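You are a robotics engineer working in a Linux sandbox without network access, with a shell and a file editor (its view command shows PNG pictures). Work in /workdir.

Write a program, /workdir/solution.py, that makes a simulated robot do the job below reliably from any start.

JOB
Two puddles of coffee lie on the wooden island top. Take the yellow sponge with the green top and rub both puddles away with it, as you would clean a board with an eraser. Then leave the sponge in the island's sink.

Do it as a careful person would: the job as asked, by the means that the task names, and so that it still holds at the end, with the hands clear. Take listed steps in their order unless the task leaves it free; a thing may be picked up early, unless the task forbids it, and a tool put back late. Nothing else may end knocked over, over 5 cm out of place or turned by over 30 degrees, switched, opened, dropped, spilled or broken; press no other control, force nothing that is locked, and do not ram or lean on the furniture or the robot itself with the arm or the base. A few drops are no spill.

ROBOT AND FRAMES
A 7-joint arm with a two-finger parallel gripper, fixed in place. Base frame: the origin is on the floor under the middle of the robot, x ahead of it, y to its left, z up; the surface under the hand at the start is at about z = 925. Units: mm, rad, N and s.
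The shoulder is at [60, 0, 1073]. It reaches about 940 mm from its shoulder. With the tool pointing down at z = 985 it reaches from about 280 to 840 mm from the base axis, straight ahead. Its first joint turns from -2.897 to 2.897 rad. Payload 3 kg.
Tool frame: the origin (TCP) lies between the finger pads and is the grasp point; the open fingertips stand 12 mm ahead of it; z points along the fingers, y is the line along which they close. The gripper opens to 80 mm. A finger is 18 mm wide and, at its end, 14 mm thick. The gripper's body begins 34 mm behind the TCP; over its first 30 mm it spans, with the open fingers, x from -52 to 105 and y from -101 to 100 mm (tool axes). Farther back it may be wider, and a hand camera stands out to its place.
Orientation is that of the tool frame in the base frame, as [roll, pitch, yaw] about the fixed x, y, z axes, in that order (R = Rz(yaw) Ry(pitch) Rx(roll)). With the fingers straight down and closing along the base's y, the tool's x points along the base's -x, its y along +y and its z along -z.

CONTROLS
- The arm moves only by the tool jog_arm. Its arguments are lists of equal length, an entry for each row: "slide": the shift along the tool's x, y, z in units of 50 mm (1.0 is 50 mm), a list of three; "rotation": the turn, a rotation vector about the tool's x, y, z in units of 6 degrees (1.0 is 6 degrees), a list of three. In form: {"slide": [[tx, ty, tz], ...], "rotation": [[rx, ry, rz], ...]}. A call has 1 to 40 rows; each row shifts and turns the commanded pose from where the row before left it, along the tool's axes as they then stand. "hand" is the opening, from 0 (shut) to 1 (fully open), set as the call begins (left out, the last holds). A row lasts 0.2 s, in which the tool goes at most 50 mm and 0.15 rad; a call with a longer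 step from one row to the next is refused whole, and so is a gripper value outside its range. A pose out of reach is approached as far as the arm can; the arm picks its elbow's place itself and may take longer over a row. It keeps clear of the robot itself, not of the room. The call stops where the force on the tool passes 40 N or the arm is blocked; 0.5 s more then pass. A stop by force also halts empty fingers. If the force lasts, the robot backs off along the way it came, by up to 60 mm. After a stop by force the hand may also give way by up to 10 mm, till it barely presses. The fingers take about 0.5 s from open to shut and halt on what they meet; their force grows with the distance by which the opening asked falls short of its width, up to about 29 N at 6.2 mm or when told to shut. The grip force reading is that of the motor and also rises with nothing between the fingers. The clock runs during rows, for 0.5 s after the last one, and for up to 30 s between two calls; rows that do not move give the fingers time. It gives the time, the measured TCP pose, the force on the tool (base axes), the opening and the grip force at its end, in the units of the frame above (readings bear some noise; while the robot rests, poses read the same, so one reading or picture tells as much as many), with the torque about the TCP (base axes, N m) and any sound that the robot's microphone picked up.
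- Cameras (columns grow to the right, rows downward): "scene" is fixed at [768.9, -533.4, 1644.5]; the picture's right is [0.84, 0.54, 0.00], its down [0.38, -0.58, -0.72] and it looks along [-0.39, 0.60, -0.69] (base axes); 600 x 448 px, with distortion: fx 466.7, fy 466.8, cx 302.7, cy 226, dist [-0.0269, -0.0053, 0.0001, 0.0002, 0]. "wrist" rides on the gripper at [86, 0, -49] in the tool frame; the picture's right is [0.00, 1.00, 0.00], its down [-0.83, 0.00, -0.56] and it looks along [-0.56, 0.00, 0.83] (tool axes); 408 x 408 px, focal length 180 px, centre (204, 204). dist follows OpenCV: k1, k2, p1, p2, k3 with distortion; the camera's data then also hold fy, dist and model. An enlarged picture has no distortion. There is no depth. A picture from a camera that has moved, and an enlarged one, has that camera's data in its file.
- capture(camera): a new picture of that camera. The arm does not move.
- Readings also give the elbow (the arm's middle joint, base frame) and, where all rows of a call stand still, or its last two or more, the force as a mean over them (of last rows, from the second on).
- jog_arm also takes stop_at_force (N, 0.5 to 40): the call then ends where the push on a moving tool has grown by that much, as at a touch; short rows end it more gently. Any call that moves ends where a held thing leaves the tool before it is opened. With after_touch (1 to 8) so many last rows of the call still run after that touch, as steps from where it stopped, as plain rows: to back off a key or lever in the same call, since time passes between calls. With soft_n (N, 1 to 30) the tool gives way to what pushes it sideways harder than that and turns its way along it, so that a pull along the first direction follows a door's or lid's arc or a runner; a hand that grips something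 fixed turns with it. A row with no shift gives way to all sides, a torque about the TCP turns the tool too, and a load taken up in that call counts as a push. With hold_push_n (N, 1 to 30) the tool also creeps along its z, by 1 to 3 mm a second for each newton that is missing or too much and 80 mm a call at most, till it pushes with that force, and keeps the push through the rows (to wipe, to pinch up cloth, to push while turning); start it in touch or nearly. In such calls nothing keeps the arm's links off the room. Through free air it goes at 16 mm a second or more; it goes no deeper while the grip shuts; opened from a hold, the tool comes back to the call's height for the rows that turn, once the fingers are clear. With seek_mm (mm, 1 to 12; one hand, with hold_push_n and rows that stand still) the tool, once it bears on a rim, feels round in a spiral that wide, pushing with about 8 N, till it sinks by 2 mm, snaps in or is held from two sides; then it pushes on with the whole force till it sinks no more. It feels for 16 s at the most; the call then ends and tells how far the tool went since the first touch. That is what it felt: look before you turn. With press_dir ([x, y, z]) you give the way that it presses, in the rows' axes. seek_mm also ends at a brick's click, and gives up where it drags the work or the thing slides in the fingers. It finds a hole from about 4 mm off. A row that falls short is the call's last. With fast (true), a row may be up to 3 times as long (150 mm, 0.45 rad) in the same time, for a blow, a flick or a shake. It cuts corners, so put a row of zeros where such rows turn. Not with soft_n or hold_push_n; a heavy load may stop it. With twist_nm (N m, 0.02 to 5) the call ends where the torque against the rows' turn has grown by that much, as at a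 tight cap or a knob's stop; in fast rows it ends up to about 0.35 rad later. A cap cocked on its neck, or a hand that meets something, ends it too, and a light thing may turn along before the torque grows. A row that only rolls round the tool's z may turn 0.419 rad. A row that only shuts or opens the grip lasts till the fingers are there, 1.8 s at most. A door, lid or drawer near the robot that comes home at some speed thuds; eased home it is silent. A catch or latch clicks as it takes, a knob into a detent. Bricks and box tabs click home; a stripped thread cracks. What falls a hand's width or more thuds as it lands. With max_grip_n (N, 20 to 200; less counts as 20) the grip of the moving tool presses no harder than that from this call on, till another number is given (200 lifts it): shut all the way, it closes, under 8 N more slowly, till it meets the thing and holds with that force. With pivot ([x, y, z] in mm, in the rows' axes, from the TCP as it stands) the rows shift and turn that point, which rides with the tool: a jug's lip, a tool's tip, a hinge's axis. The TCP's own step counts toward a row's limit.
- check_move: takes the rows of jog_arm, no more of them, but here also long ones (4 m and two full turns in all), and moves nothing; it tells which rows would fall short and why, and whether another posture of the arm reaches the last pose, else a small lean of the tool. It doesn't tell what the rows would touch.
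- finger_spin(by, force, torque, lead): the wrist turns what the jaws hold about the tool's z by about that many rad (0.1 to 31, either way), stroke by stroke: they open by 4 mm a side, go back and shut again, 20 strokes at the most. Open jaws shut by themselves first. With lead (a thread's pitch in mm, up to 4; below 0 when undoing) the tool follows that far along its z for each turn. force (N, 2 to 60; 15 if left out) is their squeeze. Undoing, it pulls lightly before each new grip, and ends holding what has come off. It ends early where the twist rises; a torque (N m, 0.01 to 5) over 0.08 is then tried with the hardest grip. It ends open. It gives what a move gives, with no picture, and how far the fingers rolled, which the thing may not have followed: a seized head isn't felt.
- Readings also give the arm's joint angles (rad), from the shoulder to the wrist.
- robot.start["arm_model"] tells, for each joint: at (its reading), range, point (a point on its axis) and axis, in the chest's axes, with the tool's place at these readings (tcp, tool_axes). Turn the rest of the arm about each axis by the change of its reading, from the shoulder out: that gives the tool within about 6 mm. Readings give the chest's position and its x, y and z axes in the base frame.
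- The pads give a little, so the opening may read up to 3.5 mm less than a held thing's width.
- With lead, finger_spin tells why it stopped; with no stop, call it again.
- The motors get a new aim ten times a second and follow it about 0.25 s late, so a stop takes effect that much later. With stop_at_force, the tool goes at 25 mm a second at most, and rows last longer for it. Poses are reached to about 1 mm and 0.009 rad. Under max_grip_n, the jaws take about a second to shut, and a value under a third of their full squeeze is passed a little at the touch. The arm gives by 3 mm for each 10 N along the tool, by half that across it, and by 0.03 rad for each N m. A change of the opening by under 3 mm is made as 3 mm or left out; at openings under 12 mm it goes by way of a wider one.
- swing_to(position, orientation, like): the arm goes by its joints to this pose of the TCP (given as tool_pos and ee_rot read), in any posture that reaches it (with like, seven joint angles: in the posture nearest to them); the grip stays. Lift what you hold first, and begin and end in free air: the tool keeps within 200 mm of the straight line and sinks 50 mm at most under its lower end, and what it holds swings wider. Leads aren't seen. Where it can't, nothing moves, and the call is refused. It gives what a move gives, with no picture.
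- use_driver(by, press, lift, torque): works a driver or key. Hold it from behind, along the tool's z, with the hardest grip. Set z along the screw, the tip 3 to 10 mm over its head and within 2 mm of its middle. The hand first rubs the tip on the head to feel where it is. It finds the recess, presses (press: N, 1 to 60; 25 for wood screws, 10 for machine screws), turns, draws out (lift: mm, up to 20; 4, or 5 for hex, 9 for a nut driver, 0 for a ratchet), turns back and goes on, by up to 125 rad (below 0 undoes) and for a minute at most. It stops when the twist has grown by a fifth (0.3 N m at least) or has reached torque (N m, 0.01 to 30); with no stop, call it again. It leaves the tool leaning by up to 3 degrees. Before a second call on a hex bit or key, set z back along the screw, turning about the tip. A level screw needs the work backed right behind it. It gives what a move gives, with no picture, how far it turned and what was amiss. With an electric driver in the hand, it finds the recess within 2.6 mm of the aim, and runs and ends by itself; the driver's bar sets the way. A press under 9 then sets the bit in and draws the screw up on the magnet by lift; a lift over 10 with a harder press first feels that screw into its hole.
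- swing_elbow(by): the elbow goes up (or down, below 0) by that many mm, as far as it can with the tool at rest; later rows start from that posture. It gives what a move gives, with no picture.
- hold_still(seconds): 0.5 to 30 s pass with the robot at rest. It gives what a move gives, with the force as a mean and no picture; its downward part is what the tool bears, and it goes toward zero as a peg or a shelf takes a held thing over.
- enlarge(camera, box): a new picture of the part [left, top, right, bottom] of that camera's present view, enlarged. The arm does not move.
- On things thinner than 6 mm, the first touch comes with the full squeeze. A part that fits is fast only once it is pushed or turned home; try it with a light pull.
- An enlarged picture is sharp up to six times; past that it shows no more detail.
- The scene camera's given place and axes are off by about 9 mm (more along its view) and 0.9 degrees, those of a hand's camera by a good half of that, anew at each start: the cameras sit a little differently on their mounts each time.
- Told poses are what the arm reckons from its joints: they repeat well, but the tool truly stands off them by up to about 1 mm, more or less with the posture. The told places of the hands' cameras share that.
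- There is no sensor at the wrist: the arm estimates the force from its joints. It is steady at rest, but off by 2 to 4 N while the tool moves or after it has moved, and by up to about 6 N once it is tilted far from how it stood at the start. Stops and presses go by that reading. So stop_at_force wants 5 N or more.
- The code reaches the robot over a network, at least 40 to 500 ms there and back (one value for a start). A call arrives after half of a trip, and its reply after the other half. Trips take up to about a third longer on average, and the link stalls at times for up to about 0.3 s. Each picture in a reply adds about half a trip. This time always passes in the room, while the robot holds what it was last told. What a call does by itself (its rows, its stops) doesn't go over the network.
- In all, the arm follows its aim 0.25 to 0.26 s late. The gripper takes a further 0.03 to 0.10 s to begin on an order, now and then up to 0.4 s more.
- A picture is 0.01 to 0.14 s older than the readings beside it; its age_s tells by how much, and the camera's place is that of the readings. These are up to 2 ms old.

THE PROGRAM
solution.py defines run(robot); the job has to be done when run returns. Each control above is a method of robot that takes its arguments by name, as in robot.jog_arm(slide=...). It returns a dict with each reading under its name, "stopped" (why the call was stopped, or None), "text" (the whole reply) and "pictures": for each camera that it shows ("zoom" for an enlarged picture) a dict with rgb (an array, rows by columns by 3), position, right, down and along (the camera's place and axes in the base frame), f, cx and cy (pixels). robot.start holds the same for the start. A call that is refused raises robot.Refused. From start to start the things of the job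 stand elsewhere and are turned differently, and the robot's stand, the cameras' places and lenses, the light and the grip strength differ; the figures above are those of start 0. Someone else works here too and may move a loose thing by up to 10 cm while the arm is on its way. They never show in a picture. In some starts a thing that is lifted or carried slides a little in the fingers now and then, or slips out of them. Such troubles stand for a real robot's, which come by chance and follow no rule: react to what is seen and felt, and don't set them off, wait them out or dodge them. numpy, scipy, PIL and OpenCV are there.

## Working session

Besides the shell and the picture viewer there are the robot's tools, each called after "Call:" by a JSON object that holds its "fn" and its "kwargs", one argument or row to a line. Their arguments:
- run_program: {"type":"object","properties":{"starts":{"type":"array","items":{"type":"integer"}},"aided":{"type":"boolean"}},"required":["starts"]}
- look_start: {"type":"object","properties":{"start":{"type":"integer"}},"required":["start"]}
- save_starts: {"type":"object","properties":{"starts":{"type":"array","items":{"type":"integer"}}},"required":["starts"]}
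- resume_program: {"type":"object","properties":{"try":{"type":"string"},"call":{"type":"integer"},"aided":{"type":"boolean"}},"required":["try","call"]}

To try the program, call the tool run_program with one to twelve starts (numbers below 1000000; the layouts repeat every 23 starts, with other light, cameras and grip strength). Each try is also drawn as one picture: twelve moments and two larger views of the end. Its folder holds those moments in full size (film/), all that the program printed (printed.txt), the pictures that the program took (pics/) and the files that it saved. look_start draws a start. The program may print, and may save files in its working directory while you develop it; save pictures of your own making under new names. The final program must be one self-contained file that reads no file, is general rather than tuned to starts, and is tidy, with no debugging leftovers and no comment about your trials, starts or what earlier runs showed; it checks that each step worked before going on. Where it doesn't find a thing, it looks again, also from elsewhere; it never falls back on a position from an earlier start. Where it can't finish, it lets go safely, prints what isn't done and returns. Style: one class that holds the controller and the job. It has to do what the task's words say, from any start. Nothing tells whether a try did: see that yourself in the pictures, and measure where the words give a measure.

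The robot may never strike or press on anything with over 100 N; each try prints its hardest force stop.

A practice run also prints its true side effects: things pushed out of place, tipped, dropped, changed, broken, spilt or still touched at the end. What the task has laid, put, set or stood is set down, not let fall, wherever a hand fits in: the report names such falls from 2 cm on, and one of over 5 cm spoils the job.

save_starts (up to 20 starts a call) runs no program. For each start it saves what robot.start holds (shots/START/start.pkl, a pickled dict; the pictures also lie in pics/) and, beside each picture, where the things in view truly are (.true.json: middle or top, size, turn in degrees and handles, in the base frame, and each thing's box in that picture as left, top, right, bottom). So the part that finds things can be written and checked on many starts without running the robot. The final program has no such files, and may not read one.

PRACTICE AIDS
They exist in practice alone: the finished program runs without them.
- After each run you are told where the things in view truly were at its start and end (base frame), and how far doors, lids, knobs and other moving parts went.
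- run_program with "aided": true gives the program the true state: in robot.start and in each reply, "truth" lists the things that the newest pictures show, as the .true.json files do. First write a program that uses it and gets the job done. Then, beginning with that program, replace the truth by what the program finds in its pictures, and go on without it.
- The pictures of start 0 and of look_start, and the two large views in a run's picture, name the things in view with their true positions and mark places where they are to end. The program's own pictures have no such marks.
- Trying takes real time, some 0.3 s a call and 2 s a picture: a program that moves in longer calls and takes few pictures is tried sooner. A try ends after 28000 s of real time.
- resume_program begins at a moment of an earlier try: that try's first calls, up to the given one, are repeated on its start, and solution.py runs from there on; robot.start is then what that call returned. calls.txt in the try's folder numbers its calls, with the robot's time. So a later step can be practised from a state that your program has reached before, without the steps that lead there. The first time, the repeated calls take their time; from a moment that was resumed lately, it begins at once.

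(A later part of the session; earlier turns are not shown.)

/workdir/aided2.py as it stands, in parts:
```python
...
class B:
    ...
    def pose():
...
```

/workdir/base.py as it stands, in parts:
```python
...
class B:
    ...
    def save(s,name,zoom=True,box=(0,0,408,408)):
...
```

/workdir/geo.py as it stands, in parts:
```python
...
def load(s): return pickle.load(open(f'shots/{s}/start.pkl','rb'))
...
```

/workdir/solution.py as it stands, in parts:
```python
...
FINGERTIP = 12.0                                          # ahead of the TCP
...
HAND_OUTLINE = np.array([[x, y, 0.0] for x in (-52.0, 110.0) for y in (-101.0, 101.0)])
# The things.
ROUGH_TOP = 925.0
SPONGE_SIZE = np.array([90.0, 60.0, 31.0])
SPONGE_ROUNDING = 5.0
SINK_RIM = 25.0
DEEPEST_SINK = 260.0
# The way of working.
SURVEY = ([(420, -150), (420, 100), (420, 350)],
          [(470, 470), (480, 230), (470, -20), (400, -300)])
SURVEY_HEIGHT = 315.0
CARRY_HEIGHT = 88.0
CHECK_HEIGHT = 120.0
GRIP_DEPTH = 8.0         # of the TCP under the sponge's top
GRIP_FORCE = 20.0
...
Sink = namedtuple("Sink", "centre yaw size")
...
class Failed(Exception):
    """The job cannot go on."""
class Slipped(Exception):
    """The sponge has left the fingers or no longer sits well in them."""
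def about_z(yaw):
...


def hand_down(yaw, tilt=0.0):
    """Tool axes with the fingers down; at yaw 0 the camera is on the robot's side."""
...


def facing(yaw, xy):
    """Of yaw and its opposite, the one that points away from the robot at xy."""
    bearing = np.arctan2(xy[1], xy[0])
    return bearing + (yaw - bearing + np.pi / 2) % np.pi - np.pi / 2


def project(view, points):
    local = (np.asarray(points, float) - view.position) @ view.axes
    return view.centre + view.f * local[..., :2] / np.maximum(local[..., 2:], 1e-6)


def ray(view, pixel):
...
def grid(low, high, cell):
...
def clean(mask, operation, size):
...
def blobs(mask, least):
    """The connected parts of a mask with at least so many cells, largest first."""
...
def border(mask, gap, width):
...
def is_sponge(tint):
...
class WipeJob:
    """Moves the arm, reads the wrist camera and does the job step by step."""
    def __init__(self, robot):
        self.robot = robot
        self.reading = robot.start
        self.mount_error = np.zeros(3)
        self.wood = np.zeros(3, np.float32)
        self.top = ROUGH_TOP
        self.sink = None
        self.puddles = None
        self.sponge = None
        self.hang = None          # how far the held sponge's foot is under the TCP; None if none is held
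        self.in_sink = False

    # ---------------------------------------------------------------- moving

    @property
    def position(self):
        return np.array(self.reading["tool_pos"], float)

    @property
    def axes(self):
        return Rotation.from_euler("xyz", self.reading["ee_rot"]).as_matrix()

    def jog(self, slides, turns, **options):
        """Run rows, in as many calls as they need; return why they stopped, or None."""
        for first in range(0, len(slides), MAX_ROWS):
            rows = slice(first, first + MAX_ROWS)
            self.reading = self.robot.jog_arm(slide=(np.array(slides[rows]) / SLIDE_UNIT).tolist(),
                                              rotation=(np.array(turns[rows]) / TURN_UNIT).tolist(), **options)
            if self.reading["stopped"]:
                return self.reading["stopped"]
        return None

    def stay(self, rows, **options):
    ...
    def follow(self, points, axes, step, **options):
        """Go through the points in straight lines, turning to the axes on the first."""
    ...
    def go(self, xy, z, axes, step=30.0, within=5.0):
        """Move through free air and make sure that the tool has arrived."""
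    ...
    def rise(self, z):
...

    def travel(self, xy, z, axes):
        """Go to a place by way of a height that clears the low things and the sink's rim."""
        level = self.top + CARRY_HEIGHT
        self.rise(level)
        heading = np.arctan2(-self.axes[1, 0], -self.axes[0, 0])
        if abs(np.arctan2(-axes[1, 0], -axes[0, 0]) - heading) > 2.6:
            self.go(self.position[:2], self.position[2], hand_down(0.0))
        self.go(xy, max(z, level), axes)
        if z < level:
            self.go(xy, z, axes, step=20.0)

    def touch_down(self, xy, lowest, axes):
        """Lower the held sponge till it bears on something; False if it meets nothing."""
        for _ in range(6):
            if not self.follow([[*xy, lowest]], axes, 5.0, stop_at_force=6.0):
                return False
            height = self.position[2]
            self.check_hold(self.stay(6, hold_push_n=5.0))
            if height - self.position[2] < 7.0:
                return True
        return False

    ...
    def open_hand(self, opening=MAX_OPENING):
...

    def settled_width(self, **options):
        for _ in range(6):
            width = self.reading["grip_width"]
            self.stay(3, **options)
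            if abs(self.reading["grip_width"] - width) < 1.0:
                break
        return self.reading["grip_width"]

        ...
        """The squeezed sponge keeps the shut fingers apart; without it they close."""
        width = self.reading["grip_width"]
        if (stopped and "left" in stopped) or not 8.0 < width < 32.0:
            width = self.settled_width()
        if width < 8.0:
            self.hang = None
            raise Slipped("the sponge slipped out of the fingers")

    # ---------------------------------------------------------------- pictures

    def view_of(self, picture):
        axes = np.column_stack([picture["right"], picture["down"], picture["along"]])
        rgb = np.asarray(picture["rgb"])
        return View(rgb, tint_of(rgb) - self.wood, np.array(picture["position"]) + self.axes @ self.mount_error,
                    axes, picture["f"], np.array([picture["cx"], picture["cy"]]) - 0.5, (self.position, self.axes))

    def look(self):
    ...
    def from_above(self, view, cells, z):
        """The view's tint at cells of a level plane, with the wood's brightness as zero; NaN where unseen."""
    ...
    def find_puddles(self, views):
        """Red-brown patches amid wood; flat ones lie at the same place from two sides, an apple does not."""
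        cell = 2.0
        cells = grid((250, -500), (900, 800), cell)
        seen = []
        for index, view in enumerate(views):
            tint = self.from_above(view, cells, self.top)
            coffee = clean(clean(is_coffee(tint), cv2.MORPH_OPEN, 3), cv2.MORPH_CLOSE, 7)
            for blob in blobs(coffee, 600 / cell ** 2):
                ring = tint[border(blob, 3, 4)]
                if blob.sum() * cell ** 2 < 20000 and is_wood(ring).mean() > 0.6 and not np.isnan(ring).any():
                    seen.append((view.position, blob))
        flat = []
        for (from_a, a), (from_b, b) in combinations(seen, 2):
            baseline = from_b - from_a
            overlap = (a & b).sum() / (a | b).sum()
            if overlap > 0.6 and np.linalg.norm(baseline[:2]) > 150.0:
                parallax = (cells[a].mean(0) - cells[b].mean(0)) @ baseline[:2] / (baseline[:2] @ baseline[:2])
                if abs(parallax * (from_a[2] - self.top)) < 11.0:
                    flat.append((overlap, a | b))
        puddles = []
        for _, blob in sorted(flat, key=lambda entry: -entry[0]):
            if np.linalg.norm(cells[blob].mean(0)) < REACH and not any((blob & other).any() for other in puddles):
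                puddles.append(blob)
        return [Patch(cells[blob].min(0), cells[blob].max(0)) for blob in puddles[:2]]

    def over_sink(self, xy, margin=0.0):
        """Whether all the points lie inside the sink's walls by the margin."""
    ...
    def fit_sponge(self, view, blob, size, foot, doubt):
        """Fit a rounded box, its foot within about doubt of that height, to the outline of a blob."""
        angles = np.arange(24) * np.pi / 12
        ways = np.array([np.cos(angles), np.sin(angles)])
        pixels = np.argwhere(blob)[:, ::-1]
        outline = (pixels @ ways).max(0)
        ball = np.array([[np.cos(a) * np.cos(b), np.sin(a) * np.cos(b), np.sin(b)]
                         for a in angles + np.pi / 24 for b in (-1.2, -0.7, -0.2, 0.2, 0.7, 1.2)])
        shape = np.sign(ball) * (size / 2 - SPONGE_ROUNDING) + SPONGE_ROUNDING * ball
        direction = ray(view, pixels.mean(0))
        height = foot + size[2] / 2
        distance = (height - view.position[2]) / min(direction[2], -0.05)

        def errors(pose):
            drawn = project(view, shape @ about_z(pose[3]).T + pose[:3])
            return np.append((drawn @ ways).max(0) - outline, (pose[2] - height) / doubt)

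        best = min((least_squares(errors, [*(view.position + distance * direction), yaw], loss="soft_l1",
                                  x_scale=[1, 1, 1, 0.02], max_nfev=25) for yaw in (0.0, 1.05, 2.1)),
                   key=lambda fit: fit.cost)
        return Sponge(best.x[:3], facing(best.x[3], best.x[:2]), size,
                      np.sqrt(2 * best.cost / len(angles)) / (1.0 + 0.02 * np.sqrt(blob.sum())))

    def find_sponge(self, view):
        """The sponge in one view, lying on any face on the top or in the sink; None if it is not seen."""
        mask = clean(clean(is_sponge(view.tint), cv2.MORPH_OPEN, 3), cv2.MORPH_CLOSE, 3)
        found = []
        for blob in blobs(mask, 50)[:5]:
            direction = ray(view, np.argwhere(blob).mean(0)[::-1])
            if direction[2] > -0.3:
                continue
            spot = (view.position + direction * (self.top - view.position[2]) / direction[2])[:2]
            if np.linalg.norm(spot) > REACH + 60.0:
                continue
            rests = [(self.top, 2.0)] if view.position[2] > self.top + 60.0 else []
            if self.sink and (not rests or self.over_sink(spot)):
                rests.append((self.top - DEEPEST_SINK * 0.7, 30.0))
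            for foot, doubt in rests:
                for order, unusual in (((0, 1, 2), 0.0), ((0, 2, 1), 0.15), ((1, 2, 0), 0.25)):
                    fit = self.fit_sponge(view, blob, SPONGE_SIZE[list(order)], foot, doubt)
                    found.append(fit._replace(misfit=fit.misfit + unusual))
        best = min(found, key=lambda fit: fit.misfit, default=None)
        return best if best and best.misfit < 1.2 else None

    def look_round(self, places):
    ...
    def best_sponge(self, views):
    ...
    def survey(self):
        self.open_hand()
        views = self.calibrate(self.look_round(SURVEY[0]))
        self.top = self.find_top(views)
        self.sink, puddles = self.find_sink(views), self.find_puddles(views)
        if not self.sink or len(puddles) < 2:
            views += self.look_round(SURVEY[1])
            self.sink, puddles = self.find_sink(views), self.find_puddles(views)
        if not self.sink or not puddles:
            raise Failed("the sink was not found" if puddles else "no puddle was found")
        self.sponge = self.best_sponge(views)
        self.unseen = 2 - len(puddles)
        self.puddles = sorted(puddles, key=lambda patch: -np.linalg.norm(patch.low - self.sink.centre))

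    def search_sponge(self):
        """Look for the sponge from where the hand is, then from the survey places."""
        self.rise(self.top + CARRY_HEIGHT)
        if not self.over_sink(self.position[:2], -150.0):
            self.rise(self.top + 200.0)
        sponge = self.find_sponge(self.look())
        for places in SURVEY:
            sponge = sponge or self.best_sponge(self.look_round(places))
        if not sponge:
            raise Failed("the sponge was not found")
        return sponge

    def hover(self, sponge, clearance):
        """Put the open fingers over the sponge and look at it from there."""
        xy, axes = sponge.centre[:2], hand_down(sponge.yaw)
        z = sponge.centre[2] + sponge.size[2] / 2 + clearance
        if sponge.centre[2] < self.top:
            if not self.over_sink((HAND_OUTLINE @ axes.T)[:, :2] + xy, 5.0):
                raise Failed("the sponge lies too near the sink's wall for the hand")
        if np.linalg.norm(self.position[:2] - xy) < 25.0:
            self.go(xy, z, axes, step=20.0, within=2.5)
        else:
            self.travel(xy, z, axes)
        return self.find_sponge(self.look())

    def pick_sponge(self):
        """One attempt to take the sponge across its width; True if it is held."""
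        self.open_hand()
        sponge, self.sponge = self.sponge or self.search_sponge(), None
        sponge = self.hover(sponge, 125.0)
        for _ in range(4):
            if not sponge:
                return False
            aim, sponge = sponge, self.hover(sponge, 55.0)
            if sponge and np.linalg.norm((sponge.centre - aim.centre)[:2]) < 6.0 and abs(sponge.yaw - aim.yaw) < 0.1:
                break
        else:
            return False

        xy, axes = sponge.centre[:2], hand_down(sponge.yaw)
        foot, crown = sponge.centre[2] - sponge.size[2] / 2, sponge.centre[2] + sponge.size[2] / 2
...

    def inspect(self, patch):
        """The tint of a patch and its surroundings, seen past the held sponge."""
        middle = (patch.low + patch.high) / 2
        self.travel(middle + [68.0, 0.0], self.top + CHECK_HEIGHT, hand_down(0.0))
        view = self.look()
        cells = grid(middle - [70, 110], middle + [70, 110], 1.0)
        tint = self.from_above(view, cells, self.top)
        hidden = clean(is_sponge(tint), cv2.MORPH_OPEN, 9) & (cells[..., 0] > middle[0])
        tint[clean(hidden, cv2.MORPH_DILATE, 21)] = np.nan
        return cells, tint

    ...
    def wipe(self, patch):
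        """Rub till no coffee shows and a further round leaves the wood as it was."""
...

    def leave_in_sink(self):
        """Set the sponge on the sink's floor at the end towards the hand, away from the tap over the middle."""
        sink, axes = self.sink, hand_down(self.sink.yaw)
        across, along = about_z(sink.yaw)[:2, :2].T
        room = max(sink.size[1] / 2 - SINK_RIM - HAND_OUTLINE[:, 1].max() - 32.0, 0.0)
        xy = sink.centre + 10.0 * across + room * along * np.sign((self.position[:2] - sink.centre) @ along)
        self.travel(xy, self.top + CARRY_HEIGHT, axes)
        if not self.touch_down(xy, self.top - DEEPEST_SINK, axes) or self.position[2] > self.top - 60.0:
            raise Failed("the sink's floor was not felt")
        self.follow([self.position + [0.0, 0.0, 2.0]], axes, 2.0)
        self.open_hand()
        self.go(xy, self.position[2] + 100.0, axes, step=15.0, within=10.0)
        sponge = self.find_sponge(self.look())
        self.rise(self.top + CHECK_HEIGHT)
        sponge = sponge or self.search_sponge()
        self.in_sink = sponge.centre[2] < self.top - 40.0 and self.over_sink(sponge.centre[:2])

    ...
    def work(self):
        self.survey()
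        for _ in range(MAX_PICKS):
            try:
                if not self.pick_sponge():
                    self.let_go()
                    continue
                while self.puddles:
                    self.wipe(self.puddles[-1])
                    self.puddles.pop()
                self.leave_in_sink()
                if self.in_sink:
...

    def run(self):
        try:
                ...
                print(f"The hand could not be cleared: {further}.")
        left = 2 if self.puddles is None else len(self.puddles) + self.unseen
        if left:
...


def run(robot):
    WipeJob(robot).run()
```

```bash
cd /workdir; python3 - <<'E'
s=open('solution.py').read()
def rep(a,b,n=1):
    global s
    assert s.count(a)>=1,a
    s=s.replace(a,b)
def between(a,b,new):
    global s
    i=s.index(a); k=s.index(b,i); s=s[:i]+new+s[k:]
rep("SPONGE_SIZE = np.array([90.0, 60.0, 31.0])\nSPONGE_ROUNDING = 5.0\n","SPONGE_SIZE = np.array([92.0, 62.0, 32.0])\nSPONGE_ROUNDING = 8.0\nSPONGE_SHADE = 11.0      # so much of its foot is too dark to show its colour\n")
between("SURVEY = (","SURVEY_HEIGHT","SURVEY = ([(420, -150), (420, 80), (420, 300), (400, 500)],\n          [(440, 560), (480, 380), (480, 180), (470, -30), (400, -300)])\n")
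rep("CARRY_HEIGHT = 88.0\n","CLEARANCE = 64.0         # of whatever travels, over the top\n")
between("def facing(","def project(",'''def yaw_of(axes):
    return np.arctan2(-axes[1, 0], -axes[0, 0])


def sponge_outline(centre, yaw, size):
    """Points round the upper and the lower edge of the sponge."""
    angles = (np.arange(24) + 0.5) * np.pi / 12
    circle = np.column_stack([np.cos(angles), np.sin(angles)])
    edge = np.sign(circle) * (size[:2] / 2 - SPONGE_ROUNDING) + SPONGE_ROUNDING * circle
    rings = [np.column_stack([edge, np.full(len(edge), z)]) for z in (size[2] / 2, SPONGE_SHADE - size[2] / 2)]
    return np.vstack(rings) @ about_z(yaw).T + centre


''')
rep('''        self.puddles = None
        self.sponge = None
''','''        self.sponge = None        # where it was last seen lying, as long as that may still hold
        self.puddles = []         # found and not yet rubbed away
        self.wiped = 0
''')
rep('''    def jog(self''','''    @property
    def level(self):
        """The TCP height at which fingers and sponge clear the low things and the sink's rim."""
        return self.top + CLEARANCE + (2 * FINGERTIP if self.hang is None else self.hang)

    def jog(self''')
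between("    def travel(","    def touch_down(",'''    def travel(self, xy, z, axes):
        """Go to a place by way of the travelling level; a wide turn is made through yaw 0."""
        self.rise(self.level)
        if abs(yaw_of(axes) - yaw_of(self.axes)) > 2.6:
            self.go(self.position[:2], self.position[2], hand_down(0.0))
        self.go(xy, max(z, self.level), axes)
        if z < self.level:
            self.go(xy, z, axes, step=20.0)

''')
between("    def settled_width(","    # ---------------------------------------------------------------- pictures",'''    def grip(self):
        """Shut the fingers till they rest; True if the squeezed sponge keeps them apart."""
        for _ in range(6):
            width = self.reading["grip_width"]
            self.stay(3, hand=0.0, max_grip_n=GRIP_FORCE)
            if abs(self.reading["grip_width"] - width) < 1.0:
                break
        return 5.0 < self.reading["grip_width"] < 50.0

    def check_hold(self, stopped):
        doubtful = (stopped and "left" in stopped) or abs(self.reading["grip_width"] - self.held_width) > 4.0
        if doubtful:
            if not self.grip():
                self.hang = None
                raise Slipped("the sponge slipped out of the fingers")
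            self.held_width = self.reading["grip_width"]

''')
rep("        self.in_sink = False\n\n    # ---","        self.held_width = 0.0\n        self.in_sink = False\n\n    # ---")
between("        ball = np.array(","        direction = ray(view, pixels","")
rep("project(view, shape @ about_z(pose[3]).T + pose[:3])","project(view, sponge_outline(pose[:3], pose[3], size))")
rep("facing(best.x[3], best.x[:2])","best.x[3] % np.pi")
rep("Fit a rounded box, its foot","Fit the sponge's shape, its foot")
rep("if view.position[2] > self.top + 60.0 else []","if view.tool[0][2] > self.top else []")
rep("        for index, view in enumerate(views):","        for view in views:")
rep('''        self.unseen = 2 - len(puddles)
        self.puddles = sorted(puddles, key=lambda patch: -np.linalg.norm(patch.low - self.sink.centre))''','''        self.puddles = sorted(puddles, key=lambda patch: np.linalg.norm(patch.low - self.sink.centre))''')
between("    def search_sponge(","    def inspect(",'''    def search_sponge(self):
        """Look for the sponge from where the hand is, then from the survey places."""
        near_tap = self.over_sink(self.position[:2], -100.0)
        self.rise(self.level if near_tap else self.top + 200.0)
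        sponge = self.find_sponge(self.look())
        for places in SURVEY:
            sponge = sponge or self.best_sponge(self.look_round(places))
        if not sponge:
            raise Failed("the sponge was not found")
        return sponge

    def grip_axes(self, sponge):
        """Of the two ways to span the sponge's width, the nearer one that the arm's last joint allows."""
        bearing = np.arctan2(sponge.centre[1], sponge.centre[0])
        yaws = [yaw for yaw in sponge.yaw + np.pi * np.arange(-1, 2) if -1.75 < yaw - bearing < 2.0]
        return hand_down(min(yaws, key=lambda yaw: abs(yaw - yaw_of(self.axes))))

    def hover(self, sponge, clearance):
        """Put the open fingers over the sponge and look at it from there."""
        xy, axes = sponge.centre[:2], self.grip_axes(sponge)
        z = sponge.centre[2] + sponge.size[2] / 2 + clearance
        if sponge.centre[2] < self.top - 40.0:
            self.in_sink = True
            beside_tap = (xy - self.sink.centre) @ about_z(self.sink.yaw)[:2, :2] * [1.0, self.entry_side]
            if not (self.over_sink((HAND_OUTLINE @ axes.T)[:, :2] + xy) and beside_tap @ [-0.6, 0.8] > 15.0):
                raise Failed("the sponge fell into the sink, too near its wall or the tap to be taken up again")
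        if np.linalg.norm(self.position[:2] - xy) < 25.0 and abs(yaw_of(axes) - yaw_of(self.axes)) < 0.3:
            self.go(xy, z, axes, step=20.0, within=2.5)
        else:
            self.travel(xy, z, axes)
        return self.find_sponge(self.look())

    def still_there(self, sponge):
        """Whether the sponge shows where it should, in the part of the picture that the fingers leave free."""
        view = self.look()
        expected = np.zeros(view.rgb.shape[:2], np.uint8)
        corners = project(view, sponge_outline(sponge.centre, sponge.yaw, sponge.size)).round().astype(np.int32)
        cv2.fillConvexPoly(expected, cv2.convexHull(corners), 1)
        free = slice(0, int(project(view, self.position)[1]))
        expected, seen = expected[free] > 0, is_sponge(view.tint[free])
        return (expected & seen).sum() > 0.7 * (expected | seen).sum()

    def pick_sponge(self):
        """One attempt to take the sponge across its width and lift it; True if it is held."""
        self.open_hand()
        sponge, self.sponge = self.sponge or self.search_sponge(), None
        sponge = self.hover(sponge, 125.0)
        for _ in range(4):
            if not sponge:
                return False
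            aim, sponge = sponge, self.hover(sponge, 45.0)
            if sponge and np.linalg.norm(sponge.centre - aim.centre) < 6.0 and abs(np.sin(sponge.yaw - aim.yaw)) < 0.1:
                break
        else:
            return False

        xy, axes = sponge.centre[:2], self.grip_axes(sponge)
        crown = sponge.centre[2] + sponge.size[2] / 2
        depth = np.clip(sponge.size[2] - 35.0, GRIP_DEPTH, 22.0)
        self.open_hand(sponge.size[1] + 12.0)
        self.go(xy, crown + FINGERTIP + 22.0, axes, step=15.0, within=2.0)
        self.follow([[*xy, crown - depth]], axes, 5.0, stop_at_force=8.0)
        if self.position[2] > crown - depth + 4.0 or not self.still_there(sponge) or not self.grip():
            return False
        self.hang, self.held_width, self.in_sink = sponge.size[2] - depth, self.reading["grip_width"], False
        self.rise(self.level)
        return True

''')
rep("self.travel(xy, self.top + CARRY_HEIGHT, axes)","self.travel(xy, self.level, axes)")
rep("room * along * np.sign((self.position[:2] - sink.centre) @ along)","room * along * self.entry_side")
rep("        self.rise(self.top + CARRY_HEIGHT)\n\n    def work","        self.rise(self.level)\n\n    def work")
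rep('''        self.sponge = self.best_sponge(views)
''','''        self.sponge = self.best_sponge(views)
        self.entry_side = np.sign((puddles[0].low - self.sink.centre) @ about_z(self.sink.yaw)[:2, 1])
''')
rep("        self.sink = None\n","        self.sink = None\n        self.entry_side = 1.0     # the end of the sink that is next to the puddles\n")
rep("at the end towards the hand, away","at the end next to the puddles, away")
rep('''                while self.puddles:
                    self.wipe(self.puddles[-1])
                    self.puddles.pop()
''','''                self.wipe_all()
''')
rep('''    def leave_in_sink(''','''    def wipe_all(self):
        """Wipe the puddles that were found; look again for one that the sponge may have hidden."""
        while self.wiped < PUDDLES:
            if not self.puddles:
                self.puddles = self.find_puddles(self.look_round(SURVEY[0]))
            if not self.puddles:
                return
            self.wipe(self.puddles[0])
            self.puddles.pop(0)
            self.wiped += 1

    def leave_in_sink(''')
rep("ROUGH_TOP = 925.0\n","PUDDLES = 2\nROUGH_TOP = 925.0\n"); rep("len(puddles) < 2:","len(puddles) < PUDDLES:"); rep("puddles[:2]]","puddles[:PUDDLES]]")
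between("        left = 2 if","def run(robot)",'''        if self.wiped < PUDDLES:
            print(f"Not done: {PUDDLES - self.wiped} of the {PUDDLES} puddles not rubbed away.")
        if not self.in_sink:
            print("Not done: the sponge is not in the sink.")
        if self.in_sink and self.wiped == PUDDLES:
            print("Both puddles are rubbed away and the sponge lies in the sink.")


''')
open('solution.py','w').write(s)
E
cp solution.py main.py
python3 off.py 2>&1 | sed 's/array//g;s/np.float64//g' | grep '|' | head -8
cat > dbg_tail.py <<'E'


import pickle as _pk
def _log(*a): print(*a, file=open('log.txt','a'))
def _wrap(name, show):
    f=getattr(WipeJob,name)
    def g(self,*a,**k):
        r=f(self,*a,**k); _log(name,self.reading['t'],show(self,r,a,k)); return r
    setattr(WipeJob,name,g)
np.set_printoptions(precision=2,suppress=True,linewidth=250)
_wrap('jog',lambda s,r,a,k:f"{s.reading['tool_pos']} F{s.reading['contact_force']} w{s.reading['grip_width']} {k} {(r or '')[:60]}")
for _n in('find_sponge','find_puddles','find_sink','find_top','still_there','pick_sponge','touch_down'): _wrap(_n,lambda s,r,a,k:r)
_wrap('calibrate',lambda s,r,a,k:(s.mount_error,s.wood))
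_l=WipeJob.lightening
def _lt(*a):
    r=_l(*a); _log('lightening',round(r,4)); return r
WipeJob.lightening=staticmethod(_lt)
_i=WipeJob.inspect
def _in(self,patch):
    r=_i(self,patch); np.save(f"insp_{self.wiped}_{int(self.reading['t']):04d}.npy",r[1].astype(np.float16)); return r
WipeJob.inspect=_in
E
cat main.py dbg_tail.py > solution.py
```

```text
     [ 1.4  5.7 -9.5] -1d h32 m0.64 | [ 0.9  1.4 -1.4] -0d h32 m0.21 | [-0.1  0.7 -0.7] 1d h32 m0.17 | [ 0.7  1.3 -0.6] 0d h32 m0.12 | [ 0.9  3.  -2.9] 0d h32 m0.15 0.5
     [ 2.2 -2.2 -4.2] -1d h32 m0.51 | [-0.5 -2.2 -0. ] -1d h32 m0.11 | [-0.8 -1.4 -0.3] -1d h32 m0.17 | [1.1 0.1 0.3] -1d h32 m0.11 | [ 4.1 -0.3 -3.8] -1d h32 m0.13 0.4
     [ 0.6  3.8 -3.1] -0d h32 m0.38 | [-2.2 -0.1 -0.4] 1d h32 m0.13 | [-1.4 -1.  -0.9] 1d h32 m0.17 | [ 1.1  1.5 -0.4] -0d h32 m0.13 | [ 3.5  3.8 -3.9] -1d h32 m0.14 0.4
     [ 0.5 -2.6 -2.4] 1d h32 m0.36 | [-1.3  1.1 -0.1] -0d h32 m0.13 | [-1.3  0.3 -0.6] -0d h32 m0.17 | [ 1.4  0.3 -0.9] -1d h32 m0.12 | [ 3.6 -0.  -2.6] -1d h32 m0.14 0.4
     [-0.6 -0.1 -1. ] 1d h32 m0.22 | [ 1.5 -0.9 -1.1] 0d h32 m0.28 | [-0.5  0.  -0.6] 0d h32 m0.12 | [ 0.6 -0.2 -0.7] 1d h32 m0.10 | [ 1.6  0.1 -1.4] 0d h32 m0.14 0.4
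     [ 0.3  3.1 -2.8] 2d h32 m0.27 | [ 0.9 -1.2 -1.5] -0d h32 m0.24 | [ 0.4  0.5 -1. ] 0d h32 m0.15 | [ 0.8  1.6 -1. ] 0d h32 m0.15 | [ 2.4  2.1 -1.5] 0d h32 m0.12 0.4
     [ 4.1  2.4 -4.6] -1d h32 m0.49 | [ 2.3 -2.5 -1.3] -0d h32 m0.20 | [ 1.9 -1.3 -1.8] -1d h32 m0.20 | [ 2.4  1.9 -1.3] -1d h32 m0.12 | [ 5.   3.  -3.7] -1d h32 m0.14 0.4
     [1.8 1.6 0.1] -2d h32 m0.30 | [2.2 0.6 0.6] 1d h32 m0.15 | [ 0.9  0.4 -0. ] 0d h32 m0.17 | [ 2.5  0.1 -0.2] -0d h32 m0.12 | [ 5.2  0.2 -1.8] 0d h32 m0.14 0.4
```

Call:
{"fn": "run_program", "kwargs": {
  "starts": [54,61,58]
}}

```text
start 54: the program ran to its end; ended at 268 s after 99 calls; force stops 0; side effects: none; picture: runs/007_start54/film.png
truly, at the start (base frame, mm): sponge middle [686.0, 257.0, 941.0]; island sink top [658.0, -105.0, 741.0], turned 0.0 degrees
truly, at the end (base frame, mm): sponge middle [672.0, -28.0, 757.0]; island sink top [658.0, -105.0, 741.0], turned 0.0 degrees; hand soap dispenser pump middle [936.0, 0.0, 1121.0], slid to -0.0 (shut 0.0, open 13.0); hand soap dispenser middle [945.0, 0.0, 1009.0], turned 0.0 degrees; island tap middle [897.0, -200.0, 1026.0], turned to -0.0 degrees (shut 0.0, open 60.0); wire caddy middle [945.0, -27.0, 964.0], turned 0.0 degrees; spoilt apple middle [779.0, 265.0, 946.0], turned 0.0 degrees; dishwasher tablet dish middle [980.0, 220.0, 937.0], turned 0.0 degrees; dish soap dispenser middle [980.0, -330.0, 1010.0], turned 0.0 degrees; soap saucer middle [980.0, -330.0, 937.0], turned 0.0 degrees
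truly, parts that move: hand soap dispenser pump slides from 0 (shut) to 13 (open) mm: -0 at the start, -0 to -0 on the way, -0 at the end; nutcracker lever turns from 0 (shut) to 70 (open) degrees: 0 at the start, 0 to 0 on the way, 0 at the end; island tap turns from 0 (shut) to 60 (open) degrees: -0 at the start, -0 to -0 on the way, -0 at the end
Both puddles are rubbed away and the sponge lies in the sink.

start 61: the program ran to its end; ended at 214 s after 89 calls; force stops 0; side effects: none; picture: runs/007_start61/film.png
truly, at the start (base frame, mm): sponge middle [795.0, 66.0, 941.0]; island sink top [658.0, -205.0, 741.0], turned 0.0 degrees
truly, at the end (base frame, mm): sponge middle [651.0, -127.0, 757.0]; island sink top [658.0, -205.0, 741.0], turned 0.0 degrees; hand soap dispenser pump middle [936.0, -100.0, 1121.0], slid to -0.0 (shut 0.0, open 13.0); hand soap dispenser middle [945.0, -100.0, 1009.0], turned 0.0 degrees; island tap middle [897.0, -300.0, 1026.0], turned to -0.0 degrees (shut 0.0, open 60.0); wire caddy middle [945.0, -127.0, 964.0], turned 0.0 degrees; spoilt apple middle [779.0, 165.0, 946.0], turned 0.0 degrees; dishwasher tablet middle [980.0, 110.0, 938.0], turned 0.0 degrees; dishwasher tablet dish middle [980.0, 120.0, 937.0], turned 0.0 degrees; dishwasher tablet middle [980.0, 130.0, 938.0], turned 0.0 degrees
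truly, parts that move: hand soap dispenser pump slides from 0 (shut) to 13 (open) mm: -0 at the start, -0 to -0 on the way, -0 at the end; island tap turns from 0 (shut) to 60 (open) degrees: -0 at the start, -0 to -0 on the way, -0 at the end
Both puddles are rubbed away and the sponge lies in the sink.

start 58: the program ran to its end; ended at 215 s after 89 calls; force stops 0; side effects: none; picture: runs/007_start58/film.png
truly, at the start (base frame, mm): sponge middle [393.0, 151.0, 941.0]; island sink top [558.0, -155.0, 741.0], turned 0.0 degrees; spoilt apple middle [679.0, 215.0, 946.0], turned 0.0 degrees
truly, at the end (base frame, mm): sponge middle [577.0, -71.0, 757.0]; island sink top [558.0, -155.0, 741.0], turned 0.0 degrees; hand soap dispenser pump middle [836.0, -50.0, 1121.0], slid to -0.0 (shut 0.0, open 13.0); hand soap dispenser middle [845.0, -50.0, 1009.0], turned 0.0 degrees; island tap middle [797.0, -250.0, 1026.0], turned to -0.0 degrees (shut 0.0, open 60.0); wire caddy middle [845.0, -77.0, 964.0], turned 0.0 degrees; spoilt apple middle [679.0, 215.0, 946.0], turned 0.0 degrees; dishwasher tablet dish middle [880.0, 170.0, 937.0], turned 0.0 degrees; dish soap dispenser middle [880.0, -380.0, 1010.0], turned 0.0 degrees; soap saucer middle [880.0, -380.0, 937.0], turned 0.0 degrees
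truly, parts that move: hand soap dispenser pump slides from 0 (shut) to 13 (open) mm: -0 at the start, -0 to -0 on the way, -0 at the end; island tap turns from 0 (shut) to 60 (open) degrees: -0 at the start, -0 to -0 on the way, -0 at the end; dishwasher program dial turns from 0 (shut) to 240 (open) degrees: 0 at the start, 0 to 0 on the way, 0 at the end; nutcracker lever turns from 0 (shut) to 70 (open) degrees: 0 at the start, 0 to 0 on the way, 0 at the end; sink cupboard left door turns from 0 (shut) to 105 (open) degrees: 0 at the start, 0 to 0 on the way, 0 at the end
Both puddles are rubbed away and the sponge lies in the sink.
```

```bash
cd /workdir; cat > summ.py <<'E'
import sys,glob,re,numpy as np,cv2,os
rows=[]
for d in sorted(sum([glob.glob(f'runs/{a}*') for a in sys.argv[1:]],[])):
    t=open(d+'/log.txt').read().splitlines()
    li=[l.split()[1] for l in t if l.startswith('light')]
    picks=[l.split()[-1] for l in t if l.startswith('pick_')]
    J=[l for l in t if l.startswith('jog')]
    rub=[l for l in J if "'hold_push_n': 8" in l]
    z=[float(re.search(r'\[.*?, .*?, (.*?)\]',l)[1]) for l in rub]
    i0=J.index(rub[0]) if rub else 0
    k0=next((i for i,l in enumerate(J) if 'max_grip' in l),0)
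    ws=[float(re.search(r' w([\d.]+)',l)[1]) for l in J[k0:-3] if "'hand'" not in l]
    st=[l.split('} ')[-1][:45] for l in J if 'stopped' in l and 'changed by' not in l and 'tool chang' not in l and 'stop_at' not in l]
    top=[l.split()[-1] for l in t if l.startswith('find_top')]
    print(d[5:],'top',*top,'picks',*picks,'gain',*li,'rubz',min(z,default=0),max(z,default=0),'w',min(ws,default=0),max(ws,default=0),st or '')
    fs=sorted(glob.glob(d+'/insp_*.npy')); ims=[]
    for k in '01':
        f=[x for x in fs if f'insp_{k}' in x]
        if f:
            a=np.nan_to_num(np.load(f[-1]).astype(np.float32),nan=-9); g=np.exp(a[...,2])*160
            ims.append(np.clip(np.dstack([g*np.exp(-a[...,1]-.41),g,g*np.exp(a[...,0]+.25)]),0,255).astype(np.uint8)[:140,:220])
        else: ims.append(np.zeros((140,220,3),np.uint8))
    last=sorted(glob.glob(d+'/pics/*wrist.png'))[-1]; ims.append(cv2.resize(cv2.imread(last),(140,140)))
    im=np.hstack(ims); cv2.putText(im,d.split('start')[-1],(3,16),0,.6,(255,255,255),2); rows.append(im)
while len(rows)%3: rows.append(rows[0]*0)
cv2.imwrite('pics/t.png',np.vstack([np.hstack(rows[i:i+3]) for i in range(0,len(rows),3)]))
E
python3 summ.py 007; cut -c1-175 runs/007_start61/log.txt | grep -v "find_sponge.*None" | sed -n '5,42p;88,200p' | sed 's/array//g;s/np.float64//g' | head -64
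```

```text
007_start54 top 925.0 picks True gain 0.0312 0.0341 0.005 0.0362 0.0128 rubz 942.3 944.5 w 23.0 24.1 
007_start58 top 923.0 picks True gain 0.0346 0.0093 0.0401 0.023 rubz 940.8 944.3 w 24.3 24.7 
007_start61 top 923.0 picks True gain 0.0451 0.0082 0.0405 0.0183 rubz 940.0 943.5 w 23.8 24.1 
calibrate 8.9 (([-8.12, -5.13, -4.22]), ([0.22, 0.42, 0.  ], dtype=float32))
find_top 8.9 923.0
find_sink 8.9 Sink(centre=([ 640., -204.]), yaw=(0.0), size=([324., 468.]))
find_puddles 8.9 [Patch(low=([546., 170.]), high=([616., 230.])), Patch(low=([562., 350.]), high=([632., 414.]))]
find_sponge 8.9 Sponge(centre=([798.55,  67.05, 932.1 ]), yaw=(0.09990367356932996), size=([92., 62., 32.]), misfit=(0.6352225394052745))
find_sponge 8.9 Sponge(centre=([805.33,  64.96, 925.58]), yaw=(0.022048694153835376), size=([92., 62., 32.]), misfit=(0.7831907064325757))
find_sponge 8.9 Sponge(centre=([807.07,  56.32, 920.01]), yaw=(3.1186507358091173), size=([92., 62., 32.]), misfit=(0.978402598356332))
find_sponge 8.9 Sponge(centre=([790.08,  66.06, 933.44]), yaw=(3.081361460823077), size=([92., 62., 32.]), misfit=(0.5958801995834379))
jog 15.2 [799.2, 67.7, 1072.0] F[0.1, 0.9, 0.9] w79.9 {} 
find_sponge 15.2 Sponge(centre=([796.43,  66.58, 938.91]), yaw=(0.011384626331178862), size=([92., 62., 32.]), misfit=(0.31026411585304814))
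jog 17.1 [797.0, 66.9, 999.9] F[0.2, 1.2, 0.5] w79.9 {} 
find_sponge 17.1 Sponge(centre=([794.67,  66.26, 939.49]), yaw=(0.019194716533249837), size=([92., 62., 32.]), misfit=(0.12769767793950013))
jog 19.1 [797.0, 67.2, 1000.0] F[0.6, 1.0, 0.9] w73.9 {'hand': (0.925)} 
jog 20.0 [794.9, 65.9, 989.8] F[0.3, 0.7, -0.2] w73.9 {} 
jog 22.5 [794.5, 66.2, 947.0] F[0.0, 0.3, -0.2] w73.9 {'stop_at_force': 8.0} 
still_there 22.5 True
jog 25.9 [794.4, 66.1, 947.3] F[0.1, 1.0, 1.7] w26.4 {'hand': 0.0, 'max_grip_n': 20.0} 
jog 27.1 [794.4, 66.1, 947.6] F[-0.2, 0.4, 1.6] w23.8 {'hand': 0.0, 'max_grip_n': 20.0} 
jog 28.4 [794.3, 66.1, 947.4] F[-0.2, 0.4, 1.6] w23.8 {'hand': 0.0, 'max_grip_n': 20.0} 
jog 29.9 [794.4, 66.3, 1010.1] F[0.1, -0.2, -0.8] w23.8 {} 
pick_sponge 29.9 True
jog 32.4 [580.1, 198.7, 1011.2] F[0.7, 1.2, -0.6] w23.8 {} 
jog 33.5 [581.8, 200.1, 976.5] F[0.2, 1.0, -1.2] w23.8 {} 
jog 36.0 [581.2, 200.4, 947.5] F[-0.1, 1.0, 1.6] w23.8 {'stop_at_force': 6.0} stopped in row 9: the force on the tool changed by as much a
jog 37.8 [581.3, 200.4, 945.9] F[0.2, 0.9, 3.7] w24.1 {'hold_push_n': 5.0} 
touch_down 37.8 True
jog 43.4 [596.8, 242.2, 943.5] F[-0.8, -2.9, 8.1] w24.1 {'hold_push_n': 8.0} 
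jog 48.2 [565.5, 160.1, 943.0] F[0.3, 6.1, 8.5] w24.1 {'hold_push_n': 8.0} 
jog 53.1 [597.4, 239.2, 942.5] F[0.9, -4.2, 8.7] w24.1 {'hold_push_n': 8.0} 
jog 54.6 [595.6, 241.4, 1007.3] F[1.3, 1.0, -0.3] w23.8 {} 
jog 55.9 [649.4, 199.9, 1042.5] F[-0.2, 1.3, -0.1] w23.8 {} 
jog 57.4 [580.4, 199.8, 1010.7] F[-1.0, 1.5, -0.2] w23.8 {} 
jog 58.5 [580.8, 200.4, 977.8] F[0.2, 1.8, 0.2] w23.8 {} 
jog 61.0 [582.1, 200.9, 946.0] F[0.2, 1.4, 2.5] w23.8 {'stop_at_force': 6.0} stopped in row 9: the force on the tool changed by as much a
jog 63.0 [581.5, 200.5, 944.9] F[0.4, 1.1, 5.0] w23.8 {'hold_push_n': 5.0} 
touch_down 63.0 True
jog 68.4 [596.4, 242.2, 942.8] F[1.4, -2.8, 6.2] w24.1 {'hold_push_n': 8.0} 
jog 73.3 [565.6, 159.4, 942.5] F[0.2, 6.7, 8.6] w24.1 {'hold_push_n': 8.0} 
jog 188.0 [664.9, 382.2, 1042.4] F[-0.6, 0.6, -0.2] w23.8 {} 
lightening 0.0183
jog 192.6 [648.7, -127.9, 1009.6] F[-0.8, 1.6, -0.7] w23.8 {} 
jog 204.4 [650.4, -126.6, 759.9] F[0.4, 2.8, 2.4] w23.8 {'stop_at_force': 6.0} stopped in row 12: the force on the tool changed by as much 
jog 206.3 [650.1, -126.4, 757.9] F[0.2, 0.5, 4.3] w24.1 {'hold_push_n': 5.0} 
touch_down 206.3 True
jog 207.2 [650.1, -126.4, 759.4] F[-1.0, 0.6, 2.4] w23.8 {} 
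jog 209.1 [649.6, -126.6, 758.5] F[0.3, 1.4, 0.7] w79.9 {'hand': 1.0} 
jog 211.2 [650.2, -128.3, 858.4] F[-0.2, 1.1, -0.4] w79.9 {} 
find_sponge 211.2 Sponge(centre=([ 651.12, -125.89,  756.29]), yaw=(3.1366383277106142), size=([92., 62., 32.]), misfit=(0.11974894006648856))
jog 214.3 [649.9, -128.2, 1043.3] F[-0.3, 1.8, 0.0] w79.9 {} 
```

```bash
cd /workdir; cat > diffs.py <<'E'
import sys,glob,numpy as np,cv2
rows=[]; n=int(sys.argv[2]) if len(sys.argv)>2 else 4
for d in sorted(glob.glob(f'runs/{sys.argv[1]}*')):
    row=[]
    for k in '01':
        A=[np.load(f).astype(np.float32) for f in sorted(glob.glob(d+f'/insp_{k}_*.npy'))]
        B=[a[...,2]-a[...,1] for a in A]; out=[]
        for b in B[:-1][:n]:
            g=B[-1]-b; ok=np.isfinite(g); g=np.where(ok,np.clip(g-np.median(g[ok]),-.15,.15),0).astype(np.float32)
            out.append(round(float(cv2.GaussianBlur(g,(0,0),7)[20:120,60:160].max()),3))
            im=np.clip(128-cv2.GaussianBlur(g,(0,0),2)*2000,0,255).astype(np.uint8); im[~ok]=255; row.append(im[:140,:220])
        row+=[np.zeros((140,220),np.uint8)]*(n-len(out)); print(d[5:],k,out)
    rows.append(np.hstack(row))
cv2.imwrite('pics/t.png',np.vstack(rows))
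E
python3 diffs.py 007 3; for d in runs/007*; do grep "push_n': 8" $d/log.txt | sed -E 's/^jog [0-9.]+ \[[^,]*, [^,]*, ([0-9.]+).*/\1/' | tr '\n' ' '; echo; done
```

```text
007_start54 0 [0.032, 0.006, 0.005]
007_start54 1 [0.024, 0.007]
007_start58 0 [0.036, 0.009]
007_start58 1 [0.042, 0.023]
007_start61 0 [0.046, 0.008]
007_start61 1 [0.034, 0.004]
944.5 944.0 943.5 944.3 944.1 943.7 943.9 943.2 943.1 943.4 943.6 943.1 943.4 943.5 942.4 943.1 942.8 942.3 942.6 943.1 942.6 
944.3 943.8 943.6 943.2 943.1 942.7 942.7 942.9 942.7 942.7 942.8 942.2 942.4 942.0 941.9 941.7 941.4 940.8 
943.5 943.0 942.5 942.8 942.5 942.3 942.5 942.3 942.0 942.0 941.9 941.5 941.5 941.2 940.8 940.9 940.3 940.0 
```

View /workdir/pics/t.png

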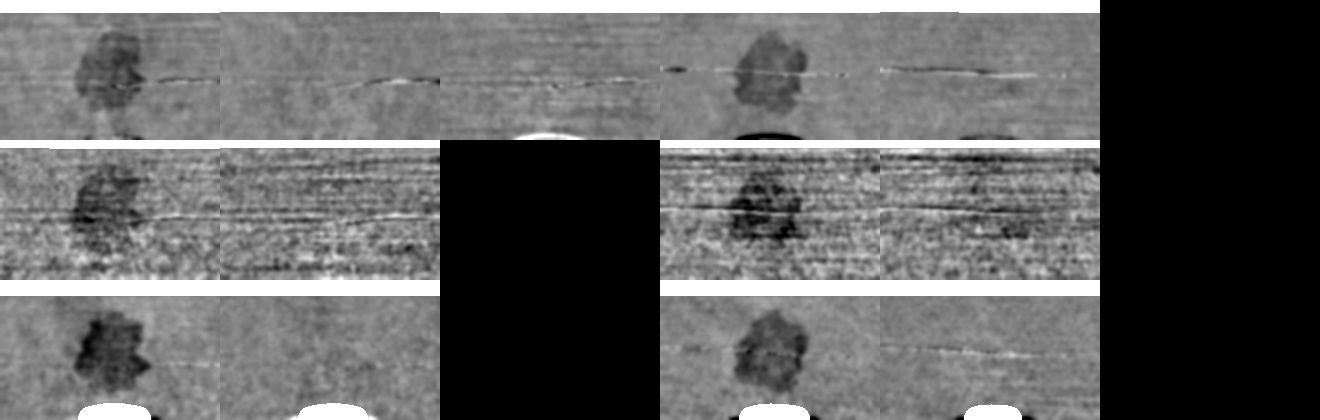

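```bash
cd /workdir; cat > ed.py <<'E'
class Ed:
    def __init__(s): s.s=open('main.py').read()
    def rep(s,a,b):
        assert s.s.count(a)==1,(s.s.count(a),a); s.s=s.s.replace(a,b)
    def between(s,a,b,new):
        i=s.s.index(a); k=s.s.index(b,i); s.s=s.s[:i]+new+s.s[k:]
    def save(s):
        compile(s.s,'main','exec'); open('main.py','w').write(s.s); open('solution.py','w').write(s.s+open('dbg_tail.py').read())
E
python3 - <<'E'
from ed import Ed
e=Ed()
e.rep("hand_down(0.0, 0.1))","hand_down(0.0, SURVEY_TILT))")
e.rep("SURVEY_HEIGHT = 315.0\n","SURVEY_HEIGHT = 315.0\nSURVEY_TILT = 0.2\n")
e.rep("GRIP_DEPTH = 8.0 ","GRIP_DEPTH = 6.0 ")
e.between("            if blob.sum() * cell ** 2 > 0.9","        return None",'''            sink = Sink(np.array(centre), np.radians(degrees - 90.0 * quarters), size)
            ring = border(blob, 2, 4)
            local = (cells[ring] - sink.centre) @ about_z(sink.yaw)[:2, :2]
            sides = [way * local[:, axis] > size[axis] / 2 for axis in (0, 1) for way in (-1, 1)]
            if blob.sum() * cell ** 2 > 0.9 * size.prod() and all(wood[ring][side].sum() > 0.4 * side.sum() for side in sides):
                return sink
''')
e.between("        view = self.look()\n        cells = grid(middle","    def rub(",'''        view = self.look()
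        for held in blobs(clean(is_sponge(view.tint), cv2.MORPH_OPEN, 9), 2000):
            view.tint[clean(held, cv2.MORPH_DILATE, 17)] = np.nan
        cells = grid(middle - [70, 110], middle + [70, 110], 1.0)
        return cells, self.from_above(view, cells, self.top)

''')
e.rep("patch.low - 30.0) & (cells < patch.high + 30.0)","patch.low - 25.0) & (cells < patch.high + 25.0)")
e.rep("self.top + FINGERTIP + 1.0:","self.top + FINGERTIP + 2.0:")
e.save()
E
```

```text
(no output)
```

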